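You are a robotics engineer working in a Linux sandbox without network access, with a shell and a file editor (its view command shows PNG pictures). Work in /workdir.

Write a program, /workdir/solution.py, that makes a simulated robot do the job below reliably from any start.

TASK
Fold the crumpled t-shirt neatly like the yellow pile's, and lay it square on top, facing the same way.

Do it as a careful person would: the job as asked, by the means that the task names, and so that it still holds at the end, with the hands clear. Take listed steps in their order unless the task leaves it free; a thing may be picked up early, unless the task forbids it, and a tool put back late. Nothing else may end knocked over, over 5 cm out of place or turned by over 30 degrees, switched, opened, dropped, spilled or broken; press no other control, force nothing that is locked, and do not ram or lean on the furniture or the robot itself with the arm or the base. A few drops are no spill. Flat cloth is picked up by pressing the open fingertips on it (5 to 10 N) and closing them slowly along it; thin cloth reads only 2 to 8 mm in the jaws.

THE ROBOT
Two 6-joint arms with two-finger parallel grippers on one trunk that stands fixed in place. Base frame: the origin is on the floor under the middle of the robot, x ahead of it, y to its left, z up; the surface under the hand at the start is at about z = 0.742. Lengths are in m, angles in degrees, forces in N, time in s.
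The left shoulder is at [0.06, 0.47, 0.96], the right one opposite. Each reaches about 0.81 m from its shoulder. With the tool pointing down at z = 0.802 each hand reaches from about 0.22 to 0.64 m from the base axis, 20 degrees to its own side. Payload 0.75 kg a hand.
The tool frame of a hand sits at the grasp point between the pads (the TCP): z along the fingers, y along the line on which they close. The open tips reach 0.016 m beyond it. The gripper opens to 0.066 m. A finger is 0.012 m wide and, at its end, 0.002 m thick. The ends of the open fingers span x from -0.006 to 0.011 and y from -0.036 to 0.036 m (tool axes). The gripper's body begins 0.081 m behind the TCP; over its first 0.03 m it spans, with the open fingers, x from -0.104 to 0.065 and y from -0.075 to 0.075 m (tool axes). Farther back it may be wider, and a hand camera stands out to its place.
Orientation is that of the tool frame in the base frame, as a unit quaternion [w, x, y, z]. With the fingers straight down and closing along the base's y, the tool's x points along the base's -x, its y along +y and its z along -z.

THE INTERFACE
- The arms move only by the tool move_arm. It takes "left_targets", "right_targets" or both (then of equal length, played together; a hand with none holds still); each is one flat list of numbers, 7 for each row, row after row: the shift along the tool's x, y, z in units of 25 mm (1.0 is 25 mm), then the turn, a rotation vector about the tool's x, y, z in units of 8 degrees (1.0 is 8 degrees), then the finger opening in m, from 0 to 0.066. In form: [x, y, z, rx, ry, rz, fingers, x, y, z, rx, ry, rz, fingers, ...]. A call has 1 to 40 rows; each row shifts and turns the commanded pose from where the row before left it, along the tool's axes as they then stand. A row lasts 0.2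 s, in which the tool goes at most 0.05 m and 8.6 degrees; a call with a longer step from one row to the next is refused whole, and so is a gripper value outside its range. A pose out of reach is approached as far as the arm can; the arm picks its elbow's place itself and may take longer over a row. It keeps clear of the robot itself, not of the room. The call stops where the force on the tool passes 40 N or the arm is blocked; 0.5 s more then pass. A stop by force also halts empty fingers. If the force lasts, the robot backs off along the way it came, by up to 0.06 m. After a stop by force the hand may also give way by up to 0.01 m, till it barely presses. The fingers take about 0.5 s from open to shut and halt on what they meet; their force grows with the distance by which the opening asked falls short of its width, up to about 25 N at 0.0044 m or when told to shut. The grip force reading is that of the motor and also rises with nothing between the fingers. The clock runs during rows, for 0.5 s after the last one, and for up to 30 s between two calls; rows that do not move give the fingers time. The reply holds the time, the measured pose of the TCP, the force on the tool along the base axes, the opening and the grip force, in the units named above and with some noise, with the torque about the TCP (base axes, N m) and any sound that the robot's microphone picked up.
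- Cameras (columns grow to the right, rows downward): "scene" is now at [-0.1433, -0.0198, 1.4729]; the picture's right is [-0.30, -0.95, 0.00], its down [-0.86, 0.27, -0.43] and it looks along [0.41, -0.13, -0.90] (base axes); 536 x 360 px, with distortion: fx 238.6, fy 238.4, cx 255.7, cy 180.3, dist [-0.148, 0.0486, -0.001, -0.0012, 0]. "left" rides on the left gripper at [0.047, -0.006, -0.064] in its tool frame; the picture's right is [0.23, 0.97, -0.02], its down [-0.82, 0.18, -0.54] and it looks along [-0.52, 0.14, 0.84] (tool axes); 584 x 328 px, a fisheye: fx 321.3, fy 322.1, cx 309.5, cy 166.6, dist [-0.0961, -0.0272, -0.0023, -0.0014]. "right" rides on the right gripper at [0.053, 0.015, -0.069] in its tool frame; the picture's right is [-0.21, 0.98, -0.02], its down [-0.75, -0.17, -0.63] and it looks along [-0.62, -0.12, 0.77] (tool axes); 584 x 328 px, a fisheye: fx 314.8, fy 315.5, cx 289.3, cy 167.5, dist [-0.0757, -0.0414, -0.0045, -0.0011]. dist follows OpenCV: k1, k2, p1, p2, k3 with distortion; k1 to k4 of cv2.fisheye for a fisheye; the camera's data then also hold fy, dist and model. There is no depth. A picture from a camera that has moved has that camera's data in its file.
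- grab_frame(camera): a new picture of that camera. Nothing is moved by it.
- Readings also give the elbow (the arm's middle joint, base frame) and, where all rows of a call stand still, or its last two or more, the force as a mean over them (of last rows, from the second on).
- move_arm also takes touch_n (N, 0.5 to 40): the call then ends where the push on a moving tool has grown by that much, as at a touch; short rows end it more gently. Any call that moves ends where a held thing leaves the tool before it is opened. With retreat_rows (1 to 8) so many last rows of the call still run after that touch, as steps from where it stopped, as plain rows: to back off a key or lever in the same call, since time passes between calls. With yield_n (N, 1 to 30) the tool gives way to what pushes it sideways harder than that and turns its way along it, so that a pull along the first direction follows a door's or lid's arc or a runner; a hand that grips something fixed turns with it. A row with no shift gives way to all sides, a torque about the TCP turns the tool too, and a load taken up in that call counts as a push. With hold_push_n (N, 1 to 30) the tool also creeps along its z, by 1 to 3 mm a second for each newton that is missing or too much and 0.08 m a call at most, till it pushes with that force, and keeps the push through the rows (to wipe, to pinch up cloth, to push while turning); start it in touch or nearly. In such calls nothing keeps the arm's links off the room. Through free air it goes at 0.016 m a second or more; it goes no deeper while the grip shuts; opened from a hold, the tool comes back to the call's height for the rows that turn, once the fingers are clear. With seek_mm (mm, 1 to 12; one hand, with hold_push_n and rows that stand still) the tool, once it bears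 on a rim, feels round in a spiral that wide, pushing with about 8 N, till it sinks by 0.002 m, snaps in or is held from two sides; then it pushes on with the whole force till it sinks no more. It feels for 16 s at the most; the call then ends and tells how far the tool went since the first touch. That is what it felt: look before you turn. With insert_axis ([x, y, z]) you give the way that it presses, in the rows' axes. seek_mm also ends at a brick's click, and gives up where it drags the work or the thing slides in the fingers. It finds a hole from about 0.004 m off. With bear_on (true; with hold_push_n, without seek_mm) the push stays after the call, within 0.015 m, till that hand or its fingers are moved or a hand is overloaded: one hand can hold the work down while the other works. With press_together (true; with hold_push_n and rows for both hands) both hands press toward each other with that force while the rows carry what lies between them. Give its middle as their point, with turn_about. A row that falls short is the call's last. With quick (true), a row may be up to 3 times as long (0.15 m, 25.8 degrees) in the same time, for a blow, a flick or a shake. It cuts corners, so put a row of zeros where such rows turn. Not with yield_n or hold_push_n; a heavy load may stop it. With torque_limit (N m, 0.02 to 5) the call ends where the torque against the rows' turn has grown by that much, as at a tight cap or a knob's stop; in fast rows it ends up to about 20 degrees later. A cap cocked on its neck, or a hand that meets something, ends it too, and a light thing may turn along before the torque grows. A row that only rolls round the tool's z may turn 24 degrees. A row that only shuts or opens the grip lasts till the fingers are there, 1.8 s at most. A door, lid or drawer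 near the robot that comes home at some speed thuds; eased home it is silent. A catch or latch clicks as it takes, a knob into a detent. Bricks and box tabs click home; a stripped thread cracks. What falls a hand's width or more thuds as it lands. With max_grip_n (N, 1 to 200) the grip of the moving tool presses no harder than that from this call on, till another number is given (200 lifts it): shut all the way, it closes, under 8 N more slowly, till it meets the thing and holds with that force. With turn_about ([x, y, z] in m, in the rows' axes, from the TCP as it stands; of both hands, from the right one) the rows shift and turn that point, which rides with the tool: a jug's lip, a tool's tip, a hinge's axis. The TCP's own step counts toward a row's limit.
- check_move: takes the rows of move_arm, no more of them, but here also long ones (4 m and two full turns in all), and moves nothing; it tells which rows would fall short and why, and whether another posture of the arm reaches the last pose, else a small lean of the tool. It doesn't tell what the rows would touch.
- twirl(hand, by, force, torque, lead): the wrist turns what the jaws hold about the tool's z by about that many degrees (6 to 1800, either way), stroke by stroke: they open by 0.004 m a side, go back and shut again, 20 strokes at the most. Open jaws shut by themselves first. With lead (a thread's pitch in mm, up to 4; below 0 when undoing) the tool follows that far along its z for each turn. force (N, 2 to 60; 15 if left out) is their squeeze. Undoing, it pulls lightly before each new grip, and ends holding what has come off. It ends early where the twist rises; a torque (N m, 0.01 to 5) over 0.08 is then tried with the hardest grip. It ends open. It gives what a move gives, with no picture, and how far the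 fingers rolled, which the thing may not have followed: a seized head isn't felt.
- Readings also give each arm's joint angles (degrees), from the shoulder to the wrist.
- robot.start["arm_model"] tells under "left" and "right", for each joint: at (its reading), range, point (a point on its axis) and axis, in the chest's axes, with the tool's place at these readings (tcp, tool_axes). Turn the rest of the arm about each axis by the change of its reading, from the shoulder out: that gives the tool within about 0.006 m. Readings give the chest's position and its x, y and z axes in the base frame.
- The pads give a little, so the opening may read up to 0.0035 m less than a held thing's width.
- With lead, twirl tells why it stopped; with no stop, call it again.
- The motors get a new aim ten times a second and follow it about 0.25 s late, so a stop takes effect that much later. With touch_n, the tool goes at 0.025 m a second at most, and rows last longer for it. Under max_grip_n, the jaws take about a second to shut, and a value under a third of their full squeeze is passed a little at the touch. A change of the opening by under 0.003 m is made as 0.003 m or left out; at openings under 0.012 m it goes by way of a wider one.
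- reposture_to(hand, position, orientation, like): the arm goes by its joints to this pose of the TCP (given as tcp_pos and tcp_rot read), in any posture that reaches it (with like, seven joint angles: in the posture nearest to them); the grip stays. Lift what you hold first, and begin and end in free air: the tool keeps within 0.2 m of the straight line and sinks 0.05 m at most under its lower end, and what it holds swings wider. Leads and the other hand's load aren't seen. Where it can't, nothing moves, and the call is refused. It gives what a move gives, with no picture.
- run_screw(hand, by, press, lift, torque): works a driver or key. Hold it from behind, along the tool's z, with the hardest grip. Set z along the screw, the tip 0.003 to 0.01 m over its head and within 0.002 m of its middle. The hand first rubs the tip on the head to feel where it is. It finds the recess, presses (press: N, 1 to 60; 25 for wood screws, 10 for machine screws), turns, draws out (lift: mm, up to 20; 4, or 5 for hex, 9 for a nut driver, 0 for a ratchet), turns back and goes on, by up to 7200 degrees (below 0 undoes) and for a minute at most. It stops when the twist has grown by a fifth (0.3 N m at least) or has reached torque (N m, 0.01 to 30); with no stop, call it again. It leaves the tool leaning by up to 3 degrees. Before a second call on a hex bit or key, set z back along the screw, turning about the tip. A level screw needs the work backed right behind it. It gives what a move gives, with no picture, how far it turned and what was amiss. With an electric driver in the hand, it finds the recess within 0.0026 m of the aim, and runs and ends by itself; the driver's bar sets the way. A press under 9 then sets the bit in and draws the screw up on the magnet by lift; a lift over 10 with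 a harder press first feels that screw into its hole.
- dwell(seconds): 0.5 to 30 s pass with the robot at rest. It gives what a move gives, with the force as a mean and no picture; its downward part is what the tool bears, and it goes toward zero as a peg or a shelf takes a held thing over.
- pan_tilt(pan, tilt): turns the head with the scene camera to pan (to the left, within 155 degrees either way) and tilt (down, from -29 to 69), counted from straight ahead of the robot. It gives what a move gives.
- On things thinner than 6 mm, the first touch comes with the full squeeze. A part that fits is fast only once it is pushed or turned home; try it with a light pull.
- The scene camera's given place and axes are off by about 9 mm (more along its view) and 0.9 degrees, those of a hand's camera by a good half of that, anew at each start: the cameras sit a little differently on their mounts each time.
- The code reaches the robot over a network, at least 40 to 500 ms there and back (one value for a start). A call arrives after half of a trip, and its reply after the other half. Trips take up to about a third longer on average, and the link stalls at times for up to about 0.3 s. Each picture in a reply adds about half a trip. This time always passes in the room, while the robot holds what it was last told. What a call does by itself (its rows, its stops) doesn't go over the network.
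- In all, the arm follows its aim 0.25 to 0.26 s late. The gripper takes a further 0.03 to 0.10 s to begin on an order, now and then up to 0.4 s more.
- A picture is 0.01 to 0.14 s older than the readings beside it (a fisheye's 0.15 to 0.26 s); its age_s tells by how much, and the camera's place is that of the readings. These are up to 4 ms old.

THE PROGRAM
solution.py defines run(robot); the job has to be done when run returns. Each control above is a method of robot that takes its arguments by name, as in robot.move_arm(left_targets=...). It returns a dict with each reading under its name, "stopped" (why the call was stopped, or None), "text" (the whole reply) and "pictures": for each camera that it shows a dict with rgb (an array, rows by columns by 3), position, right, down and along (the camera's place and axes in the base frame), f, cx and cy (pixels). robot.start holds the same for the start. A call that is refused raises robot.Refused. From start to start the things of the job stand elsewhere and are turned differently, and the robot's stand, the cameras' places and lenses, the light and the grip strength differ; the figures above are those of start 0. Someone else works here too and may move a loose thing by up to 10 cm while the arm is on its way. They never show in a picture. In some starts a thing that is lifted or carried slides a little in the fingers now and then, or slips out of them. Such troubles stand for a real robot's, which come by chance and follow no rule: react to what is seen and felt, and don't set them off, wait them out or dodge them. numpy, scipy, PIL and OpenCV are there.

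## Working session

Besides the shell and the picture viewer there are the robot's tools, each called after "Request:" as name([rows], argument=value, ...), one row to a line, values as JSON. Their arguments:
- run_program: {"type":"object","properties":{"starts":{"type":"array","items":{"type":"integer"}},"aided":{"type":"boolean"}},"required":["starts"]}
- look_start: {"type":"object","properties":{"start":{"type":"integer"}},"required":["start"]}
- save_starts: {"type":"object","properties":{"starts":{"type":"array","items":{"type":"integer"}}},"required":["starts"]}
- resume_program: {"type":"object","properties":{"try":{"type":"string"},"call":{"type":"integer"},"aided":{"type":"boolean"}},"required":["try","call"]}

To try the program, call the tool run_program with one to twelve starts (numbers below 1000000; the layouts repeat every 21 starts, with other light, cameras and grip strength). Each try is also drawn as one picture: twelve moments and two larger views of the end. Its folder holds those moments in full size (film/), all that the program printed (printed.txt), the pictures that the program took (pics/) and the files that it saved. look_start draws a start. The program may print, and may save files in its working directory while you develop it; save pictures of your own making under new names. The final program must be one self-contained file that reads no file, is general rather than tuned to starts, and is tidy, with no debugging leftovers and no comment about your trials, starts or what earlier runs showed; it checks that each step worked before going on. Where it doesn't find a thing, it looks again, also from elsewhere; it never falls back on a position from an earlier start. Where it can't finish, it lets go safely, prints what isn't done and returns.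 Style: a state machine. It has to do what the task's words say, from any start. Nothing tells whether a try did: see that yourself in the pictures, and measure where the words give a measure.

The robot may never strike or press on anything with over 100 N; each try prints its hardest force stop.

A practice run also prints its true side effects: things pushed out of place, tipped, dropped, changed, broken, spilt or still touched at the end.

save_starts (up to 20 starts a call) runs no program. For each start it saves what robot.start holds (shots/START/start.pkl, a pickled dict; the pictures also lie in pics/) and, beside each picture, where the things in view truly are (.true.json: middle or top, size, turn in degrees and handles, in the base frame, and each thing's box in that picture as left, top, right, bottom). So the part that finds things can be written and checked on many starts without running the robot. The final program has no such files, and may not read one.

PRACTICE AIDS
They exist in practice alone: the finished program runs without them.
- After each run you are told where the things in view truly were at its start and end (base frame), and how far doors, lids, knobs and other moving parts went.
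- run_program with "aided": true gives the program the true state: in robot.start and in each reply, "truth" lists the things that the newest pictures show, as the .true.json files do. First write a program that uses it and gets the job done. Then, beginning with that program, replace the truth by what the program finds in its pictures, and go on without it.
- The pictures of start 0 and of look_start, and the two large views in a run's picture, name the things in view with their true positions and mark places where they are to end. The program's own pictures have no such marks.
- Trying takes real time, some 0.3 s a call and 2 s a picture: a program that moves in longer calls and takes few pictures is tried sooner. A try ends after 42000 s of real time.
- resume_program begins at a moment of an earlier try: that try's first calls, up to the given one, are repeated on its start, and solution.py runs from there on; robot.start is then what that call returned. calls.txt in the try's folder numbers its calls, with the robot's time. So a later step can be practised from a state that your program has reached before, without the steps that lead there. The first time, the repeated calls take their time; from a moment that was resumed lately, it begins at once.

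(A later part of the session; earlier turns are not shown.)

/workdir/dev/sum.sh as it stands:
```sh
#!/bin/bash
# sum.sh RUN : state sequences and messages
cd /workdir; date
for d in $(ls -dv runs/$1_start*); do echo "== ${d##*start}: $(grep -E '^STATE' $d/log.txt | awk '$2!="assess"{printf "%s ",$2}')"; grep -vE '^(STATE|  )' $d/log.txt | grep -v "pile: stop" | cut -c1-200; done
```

```bash
cd /workdir && cat dev/t21.py dev/t22.py dev/x3.py dev/state.py dev/seq.py dev/fin.py | head -220
```

```text
import sys; sys.path.insert(0,'/workdir/dev')
from env import *
for c in pickle.load(open('/tmp/loose.pkl','rb')):
    sh=Shirt.__new__(Shirt); sh.mask=np.unpackbits(c['mask'])[:GRID.shape[0]*GRID.shape[1]].reshape(GRID.shape[:2])>0; sh.outline=outline_of(sh.mask); sh.depth=depth_map(sh.mask); sh.centre=GRID[sh.mask].mean(0)
    a=area_of(sh.mask)/SHIRT_AREA
    if int(c['name'].split('_')[0])<32: continue
    h=sh.hem(); T=np.array(c['t']['own_corners'])[:2,:2]
    if h is None: print(c['name'],round(a,2),'none'); continue
    h=np.array(h); err=min(np.linalg.norm(T-h,axis=1).max(),np.linalg.norm(T[::-1]-h,axis=1).max())
    g=c['grips']; d=None
    if g and len(g)==2:
        G=np.array([g['left'][0],g['right'][0]]); d=min(np.linalg.norm(G-h,axis=1).max(),np.linalg.norm(G[::-1]-h,axis=1).max())
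    if a>0.9 and err<0.04: continue
    print(c['name'],round(a,2),'err',round(err,3),'vs old',d and round(d,3),'facing',round(across(*h).facing),'len',round(across(*h).local(sh.outline)[:,0].max()+0.02,2))
import sys; sys.path.insert(0,'/workdir/dev')
from env import *
def mis(self,ends):
    ends=np.array(ends); body=across(*ends)
    if self.depth(body.place([0.06, 0]))[0] < 0.03 or body.local(self.outline)[:, 0].max() < 0.58 * SHIRT_LENGTH: return np.inf,np.inf
    sides = np.linspace(ends, ends + 0.1 * direction(body.facing), 8).reshape(-1, 2)
    a=2 * np.abs(self.depth(np.vstack([np.linspace(*ends, 16), sides]))).mean() + 0.2 * abs(apart(*ends) - SHIRT_WIDTH)
    off=abs(body.local(GRID[self.mask].mean(0))[1])
    return a,off
rows=[]
for c in pickle.load(open('/tmp/loose.pkl','rb')):
    sh=Shirt.__new__(Shirt); sh.mask=np.unpackbits(c['mask'])[:GRID.shape[0]*GRID.shape[1]].reshape(GRID.shape[:2])>0; sh.outline=outline_of(sh.mask); sh.depth=depth_map(sh.mask)
    if int(c['name'].split('_')[0])<30 or not c['name'].endswith(':3'): continue
    T=np.array(c['t']['own_corners'])[:2,:2]; good=[];bad=[(9,9)]
    for h in itertools.permutations(sh.tips(),2):
        h=np.array(h); err=min(np.linalg.norm(T-h,axis=1).max(),np.linalg.norm(T[::-1]-h,axis=1).max())
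        (good if err<0.05 else bad).append(mis(sh,h))
    rows.append((min(bad)[0]-min(good)[0],c['name'],np.round(np.r_[min(good),min(bad)]*1e3)))
for r in sorted(rows)[:14]: print(r[1:])
print(len(rows),max(r[2][0] for r in rows))
LIMITS = dict(smooth=0, clear_pile=0, recover=1)
Job.give_up = lambda s, r: None
_f0 = Job.fold_onto_pile
def fold_onto_pile(s):
    s.bench.empties.update(EMPT); return _f0(s)
Job.fold_onto_pile = fold_onto_pile
_c0 = Bench.carry
def carry(s, *a, **k):
    _c0(s, *a, **k); s.picture(); t = truth_of(s, 'yellow souv')
    if t: print('CLOTH', np.round((np.array(t[0]['own_corners'] + [t[0]['centre']]) - s.arms.tip(RIGHT)) * 1000).astype(int).tolist())
Bench.carry = carry
_p0 = Bench.pinch
def pinch(s, grips):
    _p0(s, grips)
    for k in range(globals().get('AGAIN', 0)):
        if s.arms.width(RIGHT) < 0.0043:
            g = s.arms.goal[RIGHT]; s.go({RIGHT: [changed(g, z=g[2] - 0.02), changed(g, z=g[2] - 0.02, opening=0.03)]})
            _p0(s, {RIGHT: changed(grips[RIGHT], opening=0.066)})
    if s.arms.width(RIGHT) < 0.003: raise Failure('thin')
Bench.pinch = pinch

import pickle as _p, base64 as _b
_ST = _p.loads(_b.b64decode(b'gASV2QYAAAAAAAB9lCiMAnp0lIwWbnVtcHkuX2NvcmUubXVsdGlhcnJheZSMBnNjYWxhcpSTlIwFbnVtcHmUjAVkdHlwZZSTlIwCZjiUiYiHlFKUKEsDjAE8lE5OTkr/////Sv////9LAHSUYkMIrNFyMKCq5z+UhpRSlIwCcGiURz+keuFHrhR7jANvZmaUfZQojARsZWZ0lGgCjAxfcmVjb25zdHJ1Y3SUk5RoBYwHbmRhcnJheZSTlEsAhZRDAWKUh5RSlChLAUsChZRoB4wCZjiUiYiHlFKUKEsDaAtOTk5K/////0r/////SwB0lGKJQxBpuuoXCuB/v64EPxjoRIC/lHSUYowFcmlnaHSUaBVoF0sAhZRoGYeUUpQoSwFLAoWUaB+JQxB34Sf0/kRoP3Qi0+WcSFI/lHSUYnWMBGdvYWyUfZQoaBNoFWgXSwCFlGgZh5RSlChLAUsHhZRoH4lDOEjhehSuR9E/pHA9Ctej4D+kcD0K16PwPwAAAAAAAAAAAAAAAAAAAAC4HoXrUbiePwAAAAAAAAAAlHSUYmgjaBVoF0sAhZRoGYeUUpQoSwFLB4WUaB+JQzhI4XoUrkfRPzMzMzMzM+O/9ihcj8L18D8AAAAAAAAAAAAAAAAAAAAATDeJQWDlsD8AAAAAAAAAAJR0lGJ1jARzZW50lH2UKGgTaBVoF0sAhZRoGYeUUpQoSwFLA4WUaB+JQxiGb4DY8ufRP7dsnqrq5OA/TDeJQWDl8D+UdJRiaBVoF0sAhZRoGYeUUpQoSwFLA0sDhpRoH4lDSAAAAAAAAPC/Qry989hqmbwi/ueoayCiPABagNyHVI88AgAAAAAA8D8Aj/9/iLWFPB0c45CQ66I8wfjD8uuyPrz////////vv5R0lGKGlGgjaBVoF0sAhZRoGYeUUpQoSwFLA4WUaB+JQxjZdDiy6DfRP8QcpoFXPOO/nu+nxks38T+UdJRiaBVoF0sAhZRoGYeUUpQoSwFLA0sDhpRoH4lDSAEAAAAAAPC/xmZV0ws4hrxTH2borr5+vMvMlrSQ17Y8AwAAAAAA8D84pqffQwifvG7AaQMH+Hm895kbcMAdojz2///////vv5R0lGKGlHWMBHBpbGWUaBVoF0sAhZRoGYeUUpQoSwFLAoWUaB+JQxAfupravNHYP6mloBVyAcG/lHSUYkfAK5FG2FAvJWgVaBdLAIWUaBm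HlFKUKEsBSwKFlGgfiUMQT4GdHjnLzD9Gtkkj0s7HP5R0lGKHlIwBbpRLT4wDY2FtlH2UKIwIcG9zaXRpb26UaBVoF0sAhZRoGYeUUpQoSwFLA4WUaB+JQxgJjqtyFeG7v6PPiuGkyqE/LA21iYHA9z+UdJRijAVyaWdodJRoFWgXSwCFlGgZh5RSlChLAUsDhZRoH4lDGOLWoCNuHrq/KgJZLmnM77/5e0y90MinP5R0lGKMBGRvd26UaBVoF0sAhZRoGYeUUpQoSwFLA4WUaB+JQxhhTc/hM+bov0KFJLQ47ak/bKP7pWQJ5L+UdJRijAVhbG9uZ5RoFWgXSwCFlGgZh5RSlChLAUsDhZRoH4lDGPHkT+jc1eM/oZnr8I6aub84YpWNY+jov5R0lGKMAWaUR0BxwZmZmZmajAJjeJRHQHGpmZmZmZqMAmN5lEdAZaMzMzMzM4wCZnmUR0BxyzMzMzMzjARkaXN0lGgVaBdLAIWUaBmHlFKUKEsBSwWFlGgfiUMo6+I2GsBbwL9cIEHxY8ydP18HzhlR2lu/YTJVMCqpQ78AAAAAAAAAAJR0lGKMBW1vZGVslIwGcmFkaWFslIwFYWdlX3OURz+jdLxqfvnbdYwEbWVtb5R9lCiMBnZpc2l0c5SMC2NvbGxlY3Rpb25zlIwHQ291bnRlcpSTlH2UKIwGc3VydmV5lEsBjApmZWVsX3RhYmxllEsBjAZhc3Nlc3OUSweMCW9wZW5faGVhcJRLAYwNc3ByZWFkX2J5X2hlbZRLAYwMZm9sZF9pbl9oYWxmlEsDjAdyZWNvdmVylEsCjApicmluZ19waWxllEsCdYWUUpSMCG9wZW5pbmdzlEsAjAdzcHJlYWRzlEsAjAZoYWx2ZWSUiIwGcmlkZ2VklImMBWZvbGRzlEsAjARob21llCiMA0JveJRoFWgXSwCFlGgZh5RSlChLAUsChZRoH4lDEEpE/7D3+Nw/0Mm446op4L+UdJRiR0AHkdk6U3ctaBVoF0sAhZRoGYeUUpQoSwFLAoWUaB+JQxAerPFv2o3NP1+j5LG/b8g/lHSUYnSUjAlwaWxlX2F3YXmUiIwGcHVzaGVzlGiUfZSMA291dJRLAnOFlFKUdXUu'))
def restore(b):
    s = _ST; b.cam, b.table_z, b.pile_height = s['cam'], s['zt'], s['ph']
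    b.arms.offset, b.arms.goal, b.arms.sent = s['off'], {h: np.r_[g, 0][:7] for h, g in s['goal'].items()}, dict(s['sent'])
    b.pile = Box(*s['pile'][:2], s['pile'][2] * (FOLDED_SIZE if len(s['pile']) > 3 else 1)); b.robot.n = s['n']
def survey(self):
    restore(self.bench); self.surveyed = True
    for k, v in (_ST['memo'] or {}).items(): setattr(self, k, Box(*v[1:]) if isinstance(v, tuple) and v[:1] == ('Box',) else v)
    return getattr(self, globals().get('FIRST', 'assess'))
Job.survey = survey
# seq.py RUN starts... : top views of every look
import sys; sys.path.insert(0,'/workdir/dev')
from env import *
run=sys.argv[1]; rows=[]
res=float(os.environ.get('RES',0.004))
for s in sys.argv[2:]:
    ev=pickle.load(open(f'runs/{run}_start{s}/ev.pkl','rb')); ims=[]; cv=None
    for i,e in enumerate(ev):
        if e['kind']=='pic' and 'look' in e['who']:
            cv=Canvas(e['cam'],e['zt']+0.005,x=(0.17,0.80),y=(float(os.environ.get('Y0',-0.3)),0.5),res=res); lab(cv.im,f'{s}:{i}#{e["n"]}'); ims.append(cv.im)
            for t in (e['truth'] or []):
                if 'own_corners' in t and t.get('lies_open') is not None and os.environ.get('T'): cv.truth(t)
        if e['kind']=='pinch' and cv is not None:
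            for h,g in e['grips'].items():
                if g: cv.dot(g[0],(0,0,255) if h=='left' else (0,0,0),2)
    rows.append(ims)
n=max(len(r) for r in rows)
cols=int(os.environ.get('COLS',n))
n=-(-n//cols)*cols
sheet([im for r in rows for im in r+[r[0]*0]*(n-len(r))],cols,'m1.png')
# fin.py RUN [s:i ...] : the packet at the last inspection before the pile goes home (or given pictures)
import sys; sys.path.insert(0,'/workdir/dev')
from env import *
run=sys.argv[1]; res=float(os.environ.get('RES',0.0009)); ims=[]
def patch(cam,F,z,hu=0.16,hv=0.14):
    u,v=np.meshgrid(np.arange(hu,-hu,-res),np.arange(hv,-hv,-res),indexing='ij'); P=F.place(np.stack([u,v],-1))
    uv=project(cam,np.dstack([P,np.full(u.shape,z)])).astype(np.float32); im=cv2.remap(np.ascontiguousarray(cam['rgb'][...,::-1]),uv[...,0],uv[...,1],cv2.INTER_CUBIC)
    im=np.clip(im*(230/np.percentile(im,99)),0,255).astype(np.uint8); eye=cam['position']
    def px(p,h):
        q=F.local(eye[:2]+(np.atleast_2d(p)-eye[:2])*(eye[2]-z)/(eye[2]-h)); return np.round(np.stack([(hv-q[:,1])/res,(hu-q[:,0])/res],1)).astype(np.int32)
    return im,px
todo=[tuple(a.split(':')) for a in sys.argv[2:] if ':' in a]
if 'only' not in sys.argv:
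  for d in sorted(glob.glob(f'runs/{run}_start*'),key=lambda d:int(d.split('start')[1])):
    ev=pickle.load(open(d+'/ev.pkl','rb')); I=[i for i,e in enumerate(ev) if e['kind']=='pic' and 'inspect' in e['who'] and e['memo']['pile_away']]
    if I: todo.append((d.split('start')[1],I[-1]))
for s,i in todo:
    e=pickle.load(open(f'runs/{run}_start{s}/ev.pkl','rb'))[int(i)]; P=Box(*e['pile'])
    im,px=patch(e['cam'],P,e['zt']+0.06); cv2.polylines(im,[px(P.corners,e['zt']+0.055)],True,(255,255,255),1,cv2.LINE_AA)
    for t in e['truth'] or []:
        if 'own_corners' in t: print(s,'corners',np.round(P.local(np.array(t['corners'])[:,:2])*1000).astype(int).tolist(),'neck',P.local(t['neck'][:2]),'c',P.local(t['centre'][:2]),'h',round(t['top_z']-e['zt']-0.042,3),t['lies_open'])
    lab(im,f'{s}:{i}#{e["n"]}'); ims.append(im)
sheet(ims,int(os.environ.get('COLS',5)),'m1.png')
```

```bash
cd /workdir && cat src/*.py > solution.py && python3 -m py_compile solution.py && cat dev/env.py dev/t24.py dev/mock.py | head -150; dev/sum.sh 040 | cut -c1-220 | head -150
```

```text
import sys,pickle,time; sys.path.insert(0,'/workdir/dev')
from viz import *
for _f in sorted(glob.glob('/workdir/src/*.py')): exec(compile(open(_f).read(),_f,'exec'))
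np.set_printoptions(precision=3,suppress=True,linewidth=200)
class Canvas:
    def __init__(s,cam,z,x=(0.17,0.77),y=(-0.3,0.45),res=0.0025): s.x,s.y,s.res=x,y,res; s.im=top(cam,z,x,y,res)
    def px(s,p): p=np.atleast_2d(p); return np.round(np.stack([(s.y[1]-p[:,1])/s.res,(s.x[1]-p[:,0])/s.res],1)).astype(np.int32)
    def line(s,p,c,closed=True): cv2.polylines(s.im,[s.px(p)],closed,c,1,cv2.LINE_AA)
    def dot(s,p,c,r=3):
        for q in s.px(p): cv2.circle(s.im,tuple(int(v) for v in q),r,c,-1)
    def truth(s,t):
        s.dot(np.array(t['own_corners'][:2]),(255,0,0)); s.dot(np.array(t['own_corners'][2:]),(0,255,0)); s.dot(np.array(t['neck']),(255,0,255))
import sys,re; sys.path.insert(0,'/workdir/dev')
from env import *
rows=[]
for run in sys.argv[1:]:
  for d in sorted(glob.glob(f'runs/{run}_start*'),key=lambda d:int(d.split('start')[1])):
    ev=pickle.load(open(d+'/ev.pkl','rb')); txt=open(d+'/log.txt').read()
    for i,e in enumerate(ev):
        if e['kind']=='pinch' and len(e['grips'])==2 and e['grips']['left'][4]>0.045:
            h=ev[i-1]; nx=next((x for x in ev[i+1:] if x['kind']=='pic' and 'look' in x['who']),None)
            if nx is None or 'inspect' not in nx['who']: continue
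            seg=txt[txt.index(f'STATE fold_onto_pile call {h["n"]} '):]; seg=seg[seg.index('hold_push_n'):]
            W=[(float(a)*1e3,float(b)) for a,b in re.findall(r' w ([\d.-]+) ([\d.-]+)',seg)[:8]]
            E=[np.array(a.split(),float) for a in re.findall(r'err \[([^\]]*)\]',seg)[:10]]
            G=[np.array(a.split(),float) for a in re.findall(r'goal \[([^\]]*)\]',seg)[:2]]
            P=Box(*h['pile']); v=TopView(h['cam'],h['zt']+0.013); sh=Shirt(v,v.cloth(leave_out=grown(P.cover(v,h['zt'],h['zt']+0.04),2))[0]); pan=sh.halved(P.size[1])
            if pan is None: continue
            v=TopView(nx['cam'],h['zt']+0.068); top=max([Shirt(v,p) for p in v.cloth()],key=lambda s:s.depth(P.centre)[0]); m=top.mark()
            if m is None: continue
            du=(P.local(m.centre)-pan.local(sh.sun.centre))*1e3
            act=[(pan.local(G[k][:2]+E[k][:2]/1e3)-pan.local(g[0]))*1e3 for k,g in enumerate(e['grips'].values())]
            tr=[t for t in nx['truth'] or [] if 'own_corners' in t]; th=[t for t in h['truth'] or [] if 'own_corners' in t]; ex=''
            if tr and th:
                c=P.local(np.array(tr[0]['corners'])[:,:2]); hem=pan.local(np.array(th[0]['own_corners'])[:2,:2])[:,0]+pan.size[0]/2
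                ex=f'waist tilt {np.degrees(np.arctan2(c[0,0]-c[3,0],c[3,1]-c[0,1])):.0f} c {P.local(tr[0]["centre"][:2])[0]*1e3:.0f} hem {np.round(hem*1e3)} L {pan.size[0]*1e3:.0f} h {(tr[0]["top_z"]-h["zt"]-0.042)*1e3:.0f}'
            rows.append((W[4][0]-W[5][0],f'{d[5:]:14s} wL {W[4][0]:.1f}/{W[4][1]:2.0f} wR {W[5][0]:.1f}/{W[5][1]:2.0f} shift {np.round(du)} turn {m.facing-P.facing:.0f} miss {np.round(act).astype(int).tolist()} {ex}',du[0],m.facing-P.facing))
for r in sorted(rows): print(f'{r[0]:5.1f}',r[1])
A=np.array([(r[0],r[2],r[3]) for r in rows]); print(np.corrcoef(A.T)[0], np.polyfit(A[:,0],A[:,1:],1), A.std(0))
# mock.py RUN:ev ... : runs solution.py's Job on a kinematic stand-in that shows these pictures in turn
import sys,pickle,os,numpy as np
from scipy.spatial.transform import Rotation
os.makedirs('/tmp/mock',exist_ok=True)
pics=[pickle.load(open(f'/workdir/runs/{a.split(":")[0].replace("_","_start")}/ev.pkl','rb'))[int(a.split(':')[1])] for a in sys.argv[1:]]
G={}; exec(compile(open('/workdir/solution.py').read(),'/workdir/solution.py','exec'),G); os.chdir('/tmp/mock')
if os.path.exists('log.txt'): os.remove('log.txt')
class R:
    class Refused(Exception): pass
    start=pickle.load(open('/workdir/shots/0/start.pkl','rb'))
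    def __init__(s): s.r={k:v for k,v in s.start.items() if k!='pictures'}; s.r.update(stopped=None,text=''); s.i=0
    def move_arm(s,**k):
        for h in ('left','right'):
            if h+'_targets' not in k: continue
            w,x,y,z=s.r[h+'_tcp_rot']; rot=Rotation.from_quat([x,y,z,w]); p=np.array(s.r[h+'_tcp_pos']); rows=np.reshape(k[h+'_targets'],(-1,7))
            for row in rows:
                q=3 if k.get('quick') else 1
                assert np.linalg.norm(row[:3])*0.025<=0.05*q and np.linalg.norm(row[3:6])*8<=8.6*q and 0<=row[6]<=0.066
                p=p+rot.apply(row[:3]*0.025); rot=rot*Rotation.from_rotvec(row[3:6]*8,degrees=True)
            x,y,z,w=rot.as_quat(); s.r.update({h+'_tcp_pos':p,h+'_tcp_rot':[w,x,y,z],h+'_gripper_width':max(row[6],0.004)})
        s.r['t']=round(s.r['t']+0.2*len(rows)+0.6,1); return dict(s.r)
    def grab_frame(s,camera):
        s.i+=1; return dict(s.r,pictures={'scene':pics[s.i-1]['cam']})
    def pan_tilt(s,**k): return dict(s.r)
e=pics[0]
def survey(self):
    b=self.bench; b.cam,b.table_z,b.pile_height=e['cam'],e['zt'],e['ph']; b.look(); b.find_pile(); self.home=b.pile; return self.assess
G['Job'].survey=survey
G['run'](R()); print(open('log.txt').read())
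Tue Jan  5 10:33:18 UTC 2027
== 100: survey feel_table open_heap spread_by_hem spread_by_hem fold_in_half bring_pile fold_onto_pile inspect smooth inspect return_pile return_pile inspect 
HALVED 0.55 (array([0.425, 0.124]), -68.3, array([0.226, 0.189]), array([0.006, 0.   ]))
PUSH 90 0.58 len 0.18 aim [ 0.37  -0.127] -15 miss [ 0.001 -0.008] -2.5 skew -1.8 []
HALVED 0.55 (array([0.423, 0.123]), -68.5, array([0.226, 0.186]), array([ 0.006, -0.   ]))
DISORDER 0.23 (array([-0.   ,  0.006]), 1) []
DISORDER 0.59 (array([-0.002,  0.006]), 1) []
PUSH -90 0.35 len 0.17 aim [ 0.339 -0.303] 5 miss [ 0.002 -0.006] -1.2 skew -2.6 []
DISORDER 0.55 (array([-0.002,  0.006]), 1) []
The shirt lies folded on the pile.
== 101: survey feel_table open_heap spread_by_hem spread_by_hem fold_in_half bring_pile bring_pile bring_pile fold_onto_pile inspect smooth inspect return_pile return_pile return_pile return_pile inspect 
HALVED 0.58 (array([0.445, 0.138]), -69.2, array([0.23 , 0.191]), array([-0.003, -0.   ]))
PUSH -180 0.48 len 0.09 aim [ 0.375 -0.399] 5 miss [-0.008 -0.008] 6.4 skew 4.5 []
PUSH 90 0.38 len 0.13 aim [ 0.359 -0.282] 1 miss [-0.002  0.001] 0.7 skew 5.0 []
PUSH 90 0.43 len 0.16 aim [ 0.378 -0.127] -11 miss [ 0.002 -0.007] -0.5 skew 4.6 []
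HALVED 0.58 (array([0.445, 0.138]), -69.2, array([0.23, 0.19]), array([-0.003,  0.   ]))
DISORDER 0.23 (array([-0.005, -0.006]), 1) []
DISORDER 0.34 (array([-0.008, -0.004]), 1) []
PUSH -90 0.97 len 0.12 aim [ 0.384 -0.255] -4 miss [-0.001  0.001] 0.0 skew 4.6 []
PUSH -90 0.88 len 0.15 aim [ 0.405 -0.399] 1 miss [-0.005  0.004] -0.5 skew 4.3 []
PUSH 0 0.42 len 0.06 aim [ 0.464 -0.399] -7 miss [-0.004 -0.002] -1.7 skew 3.1 []
DISORDER 0.35 (array([-0.008, -0.005]), 1) []
The shirt lies folded on the pile.
== 102: survey feel_table open_heap spread_by_hem recover spread_by_hem recover spread_by_hem fold_in_half bring_pile bring_pile bring_pile fold_onto_pile inspect smooth inspect return_pile return_pile return_pile inspec
spread_by_hem: a pinch came up empty
spread_by_hem: a pinch came up empty
HALVED 0.57 (array([0.418, 0.138]), -71.5, array([0.213, 0.184]), array([ 0., -0.]))
PUSH 90 0.92 len 0.11 aim [ 0.394 -0.259] -6 miss [ 0.015 -0.004] 0.8 skew 0.5 []
PUSH 90 0.33 len 0.12 aim [ 0.435 -0.145] -15 miss [ 0.005 -0.004] -0.3 skew 0.3 []
PUSH 180 0.48 len 0.06 aim [ 0.378 -0.127] -16 miss [-0.01  0.  ] 0.2 skew 0.5 []
HALVED 0.57 (array([0.417, 0.138]), -71.5, array([0.213, 0.183]), array([0., 0.]))
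DISORDER 0.75 (array([0.012, 0.011]), 1) []
DISORDER 0.67 (array([0.008, 0.006]), 1) []
PUSH -90 0.67 len 0.12 aim [ 0.365 -0.247] 24 miss [0.005 0.001] 1.6 skew 1.6 []
PUSH -90 0.51 len 0.13 aim [ 0.401 -0.367] -6 miss [-0.002 -0.005] -0.8 skew 1.0 []
DISORDER 0.45 (array([0.008, 0.006]), 1) []
The shirt lies folded on the pile.
== 103: survey feel_table open_heap spread_by_hem fold_in_half bring_pile bring_pile fold_onto_pile inspect smooth inspect return_pile return_pile return_pile inspect 
HALVED 0.58 (array([0.432, 0.14 ]), -69.8, array([0.223, 0.188]), array([-0.003,  0.   ]))
PUSH 90 0.13 len 0.16 aim [ 0.337 -0.319] -13 miss [-0.004  0.003] 4.1 skew 2.9 []
PUSH 90 0.29 len 0.19 aim [ 0.378 -0.127] -11 miss [-0.001 -0.005] 0.4 skew 3.2 []
HALVED 0.58 (array([0.433, 0.14 ]), -69.8, array([0.223, 0.186]), array([-0.003,  0.   ]))
DISORDER 0.39 (array([-0.003,  0.004]), -1) []
DISORDER 0.45 (array([-0.004,  0.003]), 0) []
PUSH -90 0.03 len 0.16 aim [ 0.346 -0.287] -12 miss [-0.    -0.006] -0.5 skew 2.8 []
PUSH -90 0.06 len 0.19 aim [ 0.304 -0.476] -14 miss [ 0.004 -0.005] 1.3 skew 3.7 []
DISORDER 0.37 (array([-0.004,  0.004]), 0) []
The shirt lies folded on the pile.
== 104: survey feel_table open_heap spread spread draw_out stretch spread spread draw_out stretch draw_out stretch spread recover spread recover draw_out stretch spread spread draw_out stretch spread_by_hem fold_in_half 
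spread: a move fell short (out of reach)
spread: a move fell short (out of reach)
HALVED 0.61 (array([0.438, 0.139]), -68.1, array([0.217, 0.186]), array([-0.013, -0.   ]))
PUSH 90 0.45 len 0.18 aim [ 0.369 -0.347] 11 miss [-0.002  0.001] 1.4 skew 1.0 []
PUSH 90 0.52 len 0.22 aim [ 0.378 -0.127] -11 miss [ 0.   -0.01] 0.2 skew 1.1 []
HALVED 0.61 (array([0.437, 0.139]), -68.2, array([0.218, 0.187]), array([-0.012,  0.   ]))
DISORDER 0.5 (array([-0.012,  0.005]), -1) []
DISORDER 0.54 (array([-0.013,  0.005]), -1) []
PUSH -90 0.24 len 0.17 aim [ 0.364 -0.308] 8 miss [ 0.008 -0.002] 1.2 skew 1.9 []
PUSH -90 0.5 len 0.21 aim [ 0.422 -0.514] 30 miss [ 0.016 -0.   ] 0.6 skew 2.4 []
PUSH 180 0.22 len 0.02 aim [ 0.422 -0.514] 30 miss [-0.005 -0.001] 0.3 skew 2.6 []
DISORDER 0.59 (array([-0.015,  0.004]), -1) []
The shirt lies folded on the pile.
== 107: survey feel_table open_heap spread_by_hem fold_in_half recover spread spread_by_hem spread draw_out stretch draw_out stretch spread recover recover spread recover draw_out stretch spread recover spread recover dr
fold_in_half: the cloth slipped out of the fingers
spread: a move fell short (out of reach)
recover: a move fell short (stopped in row 9 (left hand): the arm was blocked (hand on the other arm); the commanded pose is now the measured one)
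spread: a move fell short (out of reach)
spread: a move fell short (out of reach)
spread: a move fell short (out of reach)
fold_in_half: a pinch came up empty
HALVED 0.59 (array([0.442, 0.13 ]), -69.6, array([0.229, 0.192]), array([-0.004, -0.   ]))
PUSH 90 0.23 len 0.2 aim [ 0.411 -0.307] 24 miss [0.016 0.001] -4.7 skew -3.3 []
PUSH 90 0.6 len 0.18 aim [ 0.386 -0.127] -7 miss [ 0.026 -0.007] -2.4 skew -5.0 []
PUSH 180 0.56 len 0.03 aim [ 0.378 -0.127] -11 miss [-0.013 -0.001] -1.3 skew -5.9 []
HALVED 0.59 (array([0.443, 0.13 ]), -69.6, array([0.229, 0.187]), array([-0.003, -0.   ]))
DISORDER 1.59 (array([-0.007, -0.006]), 10) []
inspect: the shirt does not lie square on the pile
PUSH -90 0.47 len 0.2 aim [ 0.386 -0.327] 31 miss [-0.005 -0.008] -1.9 skew -7.2 []
PUSH -90 0.47 len 0.18 aim [ 0.452 -0.507] 3 miss [-0.005 -0.007] -0.5 skew -7.6 []
HALVED 0.55 (array([0.44 , 0.134]), -69.1, array([0.215, 0.192]), array([ 0.004, -0.   ]))
PUSH 90 0.32 len 0.14 aim [ 0.423 -0.375] 24 miss [-0.007  0.002] 0.9 skew -6.9 []
PUSH 90 0.35 len 0.11 aim [ 0.38  -0.269] 9 miss [ 0.004 -0.   ] 0.0 skew -6.9 []
PUSH 90 0.35 len 0.14 aim [ 0.378 -0.127] -11 miss [ 0.006 -0.002] 0.5 skew -6.6 []
HALVED 0.55 (array([0.44 , 0.134]), -69.0, array([0.215, 0.186]), array([0.003, 0.   ]))
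DISORDER 0.81 (array([ 0.007, -0.006]), 7) []
DISORDER 0.72 (array([ 0.006, -0.007]), 6) []
PUSH -90 0.39 len 0.18 aim [ 0.392 -0.307] 24 miss [-0.003 -0.018] -0.8 skew -7.1 []
PUSH -90 0.32 len 0.19 aim [ 0.452 -0.507] 3 miss [0. 0.] 0.0 skew -7.1 []
return_pile: the pile was not seen after a push
assess: the loose shirt is not in view
assess: the loose shirt is not in view
DISORDER inf None []
inspect: the shirt does not lie square on the pile
spread: a move fell short (stopped in row 9 (left hand): the arm was blocked (arm near the other arm); the commanded pose is now the measured one)
spread: a move fell short (stopped in row 9 (right hand): the force on the tool passed its limit at 51 N (the readings are from after the stop) (hand on the other arm); the commanded pose is now the m
spread: a move fell short (out of reach)
stretch: the cloth slipped out of the fingers
Not done: the shirt does not lie folded on the pile (it took too many steps).
== 111: survey feel_table open_heap recover draw_out stretch spread spread draw_out stretch spread_by_hem fold_in_half bring_pile bring_pile bring_pile fold_onto_pile inspect smooth inspect return_pile return_pile return
open_heap: a move fell short (stopped in row 1 (left hand): the held thing left the tool; the commanded pose is now the measured one)
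HALVED 0.58 (array([0.423, 0.126]), -68.7, array([0.226, 0.192]), array([-0.003,  0.   ]))
PUSH 90 0.68 len 0.14 aim [ 0.349 -0.293] -18 miss [0.012 0.001] 0.5 skew 0.4 []
PUSH 90 0.6 len 0.17 aim [ 0.386 -0.127] -13 miss [ 0.016 -0.004] -0.6 skew -0.1 []
PUSH 180 0.52 len 0.02 aim [ 0.378 -0.127] -14 miss [-0.006 -0.002] -1.2 skew -0.9 []
HALVED 0.58 (array([0.423, 0.125]), -68.7, array([0.227, 0.189]), array([-0.003, -0.   ]))
DISORDER 0.33 (array([-0.   ,  0.008]), -1) []
DISORDER 0.35 (array([-0.002,  0.009]), -3) []
PUSH -90 0.68 len 0.14 aim [ 0.352 -0.263] -17 miss [-0.002 -0.004] -1.1 skew -1.7 []
PUSH -90 0.4 len 0.16 aim [ 0.316 -0.422] -15 miss [-0.    -0.004] 0.4 skew -1.4 []
DISORDER 0.39 (array([-0.002,  0.01 ]), -3) []
The shirt lies folded on the pile.
== 112: survey feel_table open_heap spread_by_hem fold_in_half bring_pile bring_pile bring_pile fold_onto_pile inspect smooth inspect return_pile return_pile return_pile return_pile inspect 
HALVED 0.58 (array([0.416, 0.141]), -70.6, array([0.214, 0.186]), array([-0.002,  0.   ]))
PUSH 90 0.84 len 0.1 aim [ 0.531 -0.208] -26 miss [0.018 0.002] -5.7 skew -4.0 []
PUSH -180 0.86 len 0.04 aim [ 0.519 -0.194] -45 miss [-0.005 -0.005] 5.9 skew 0.1 []
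PUSH -180 0.53 len 0.15 aim [ 0.378 -0.127] -17 miss [-0.     0.009] -3.5 skew -2.3 []
HALVED 0.58 (array([0.416, 0.141]), -70.6, array([0.214, 0.187]), array([-0.002,  0.   ]))
DISORDER 0.44 (array([0.011, 0.001]), 3) []
DISORDER 0.45 (array([0.006, 0.005]), 1) []
PUSH -90 0.58 len 0.11 aim [ 0.362 -0.229] 3 miss [0.012 0.   ] 4.4 skew 0.7 []
PUSH -90 0.41 len 0.15 aim [ 0.419 -0.368] 32 miss [0.013 0.001] -0.3 skew 0.5 []
PUSH 0 0.32 len 0.12 aim [ 0.534 -0.308] 14 miss [-0.003 -0.   ] 1.6 skew 1.7 []
DISORDER 0.2 (array([0.005, 0.005]), 1) []
The shirt lies folded on the pile.
== 114: survey feel_table open_heap spread_by_hem fold_in_half bring_pile bring_pile fold_onto_pile inspect smooth inspect return_pile return_pile inspect 
HALVED 0.56 (array([0.427, 0.132]), -67.5, array([0.222, 0.191]), array([ 0.001, -0.   ]))
PUSH 90 0.56 len 0.17 aim [ 0.378 -0.127] -11 miss [ 0.023 -0.006] -2.3 skew -1.6 []
PUSH 180 0.37 len 0.02 aim [ 0.384 -0.133] -13 miss [-0.011  0.   ] 0.5 skew -1.3 []
HALVED 0.56 (array([0.427, 0.132]), -67.5, array([0.222, 0.188]), array([ 0.001, -0.   ]))
DISORDER 0.31 (array([ 0.003, -0.002]), 1) []
DISORDER 0.39 (array([ 0.004, -0.004]), 1) []
PUSH -90 0.7 len 0.17 aim [ 0.386 -0.297] 14 miss [-0.002  0.002] -3.4 skew -3.6 []
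DISORDER 0.45 (array([ 0.003, -0.001]), 1) []
The shirt lies folded on the pile.
== 115: survey feel_table open_heap spread spread_by_hem fold_in_half bring_pile bring_pile bring_pile fold_onto_pile inspect smooth inspect return_pile return_pile return_pile inspect 
HALVED 0.56 (array([0.434, 0.13 ]), -67.2, array([0.216, 0.188]), array([-0.005,  0.   ]))
PUSH 90 0.78 len 0.16 aim [ 0.36  -0.323] -19 miss [-0.001  0.003] 3.5 skew 2.4 []
PUSH 90 0.55 len 0.2 aim [ 0.386 -0.127] -12 miss [ 0.011 -0.004] 0.1 skew 2.5 []
PUSH 180 0.54 len 0.02 aim [ 0.378 -0.127] -12 miss [ 0.001 -0.001] -0.7 skew 2.1 []
HALVED 0.56 (array([0.434, 0.13 ]), -67.2, array([0.216, 0.188]), array([-0.004,  0.   ]))
DISORDER 0.41 (array([-0.01 ,  0.003]), 0) []
DISORDER 0.48 (array([-0.012,  0.005]), 1) []
PUSH -90 0.52 len 0.16 aim [ 0.355 -0.288] -16 miss [ 0.004 -0.001] -0.0 skew 2.0 []
PUSH -90 0.46 len 0.19 aim [ 0.317 -0.474] -20 miss [-0.     0.004] 1.8 skew 3.3 []
DISORDER 0.48 (array([-0.012,  0.005]), 1) []
The shirt lies folded on the pile.
== 118: survey feel_table open_heap spread_by_hem fold_in_half bring_pile bring_pile fold_onto_pile inspect smooth inspect return_pile return_pile return_pile inspect 
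HALVED 0.58 (array([0.428, 0.137]), -72.0, array([0.222, 0.187]), array([-0.006, -0.   ]))
PUSH 180 0.1 len 0.1 aim [ 0.363 -0.233] -10 miss [ 0.001 -0.017] 5.5 skew 3.8 []
PUSH 90 0.15 len 0.12 aim [ 0.378 -0.127] -11 miss [0.003 0.   ] 1.2 skew 4.7 []
```

```bash
cd /workdir && ls -la /tmp/loose.pkl; cat dev/t20.py | head -30; COLS=9 python3 dev/seq.py 040 104 111 115
```

```text
-rw-r--r-- 1 agent agent 147509691 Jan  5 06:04 /tmp/loose.pkl
import sys; sys.path.insert(0,'/workdir/dev')
from env import *
def tips(self):
    share = cv2.filter2D(self.mask.astype(np.float32), -1, disc(12) / disc(12).sum())
    bluntness = share[tuple(np.round((self.outline - GRID[0, 0]) / CELL).astype(int).T)]
    tips = []
    for point in self.outline[np.argsort(bluntness)]:
        if len(tips) < 7 and all(np.linalg.norm(point - tip) > 0.07 for tip in tips):
            tips.append(point)
    return tips
def hem(self):
    found=[]
    for left,right in itertools.permutations(tips(self),2):
        width=np.linalg.norm(left-right); f=Frame((left+right)/2,heading(left-right)-90)
        if self.depth(f.place([0.06,0]))[0]<0.03: continue
        edge=np.abs(self.depth(np.linspace(left,right,15))).mean()
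        sides=[np.abs(self.depth(np.linspace(c,c+0.1*direction(f.facing),8))).mean() for c in (left,right)]
        found.append((edge+sum(sides)/2+0.2*abs(width-0.3),edge,sides,width,left,right))
    return min(found,key=lambda f:f[0],default=None)
ims=[]; rows=[]
for c in pickle.load(open('/tmp/loose.pkl','rb')):
    sh=Shirt.__new__(Shirt); sh.mask=np.unpackbits(c['mask'])[:GRID.shape[0]*GRID.shape[1]].reshape(GRID.shape[:2])>0; sh.outline=outline_of(sh.mask); sh.depth=depth_map(sh.mask)
    h=hem(sh)
    if h is None: continue
    T=np.array(c['t']['own_corners'])[:2,:2]; err=min(np.linalg.norm(T-h[4:],axis=1).max(),np.linalg.norm(T[::-1]-h[4:],axis=1).max())
    C=Canvas(c['cam'],c['zt']+0.005,x=(0.17,0.8),y=(-0.25,0.48),res=0.0045); C.line(np.array(h[4:]),(0,255,0) if err<0.05 else (0,0,255)); C.dot(T,(255,0,0),2); lab(C.im,f"{c['name']} {h[0]*1e3:.0f}")
    rows.append((h[0],err,c['name'],h,C.im))
rows.sort(key=lambda r:r[0])
print(' '.join(f"{r[0]*1e3:.0f}{'' if r[1]<0.05 else 'X'}" for r in rows))
sheet([r[4] for r in rows if r[1]>=0.05 or r[0]>0.014][:77],11,'m1.png')
```

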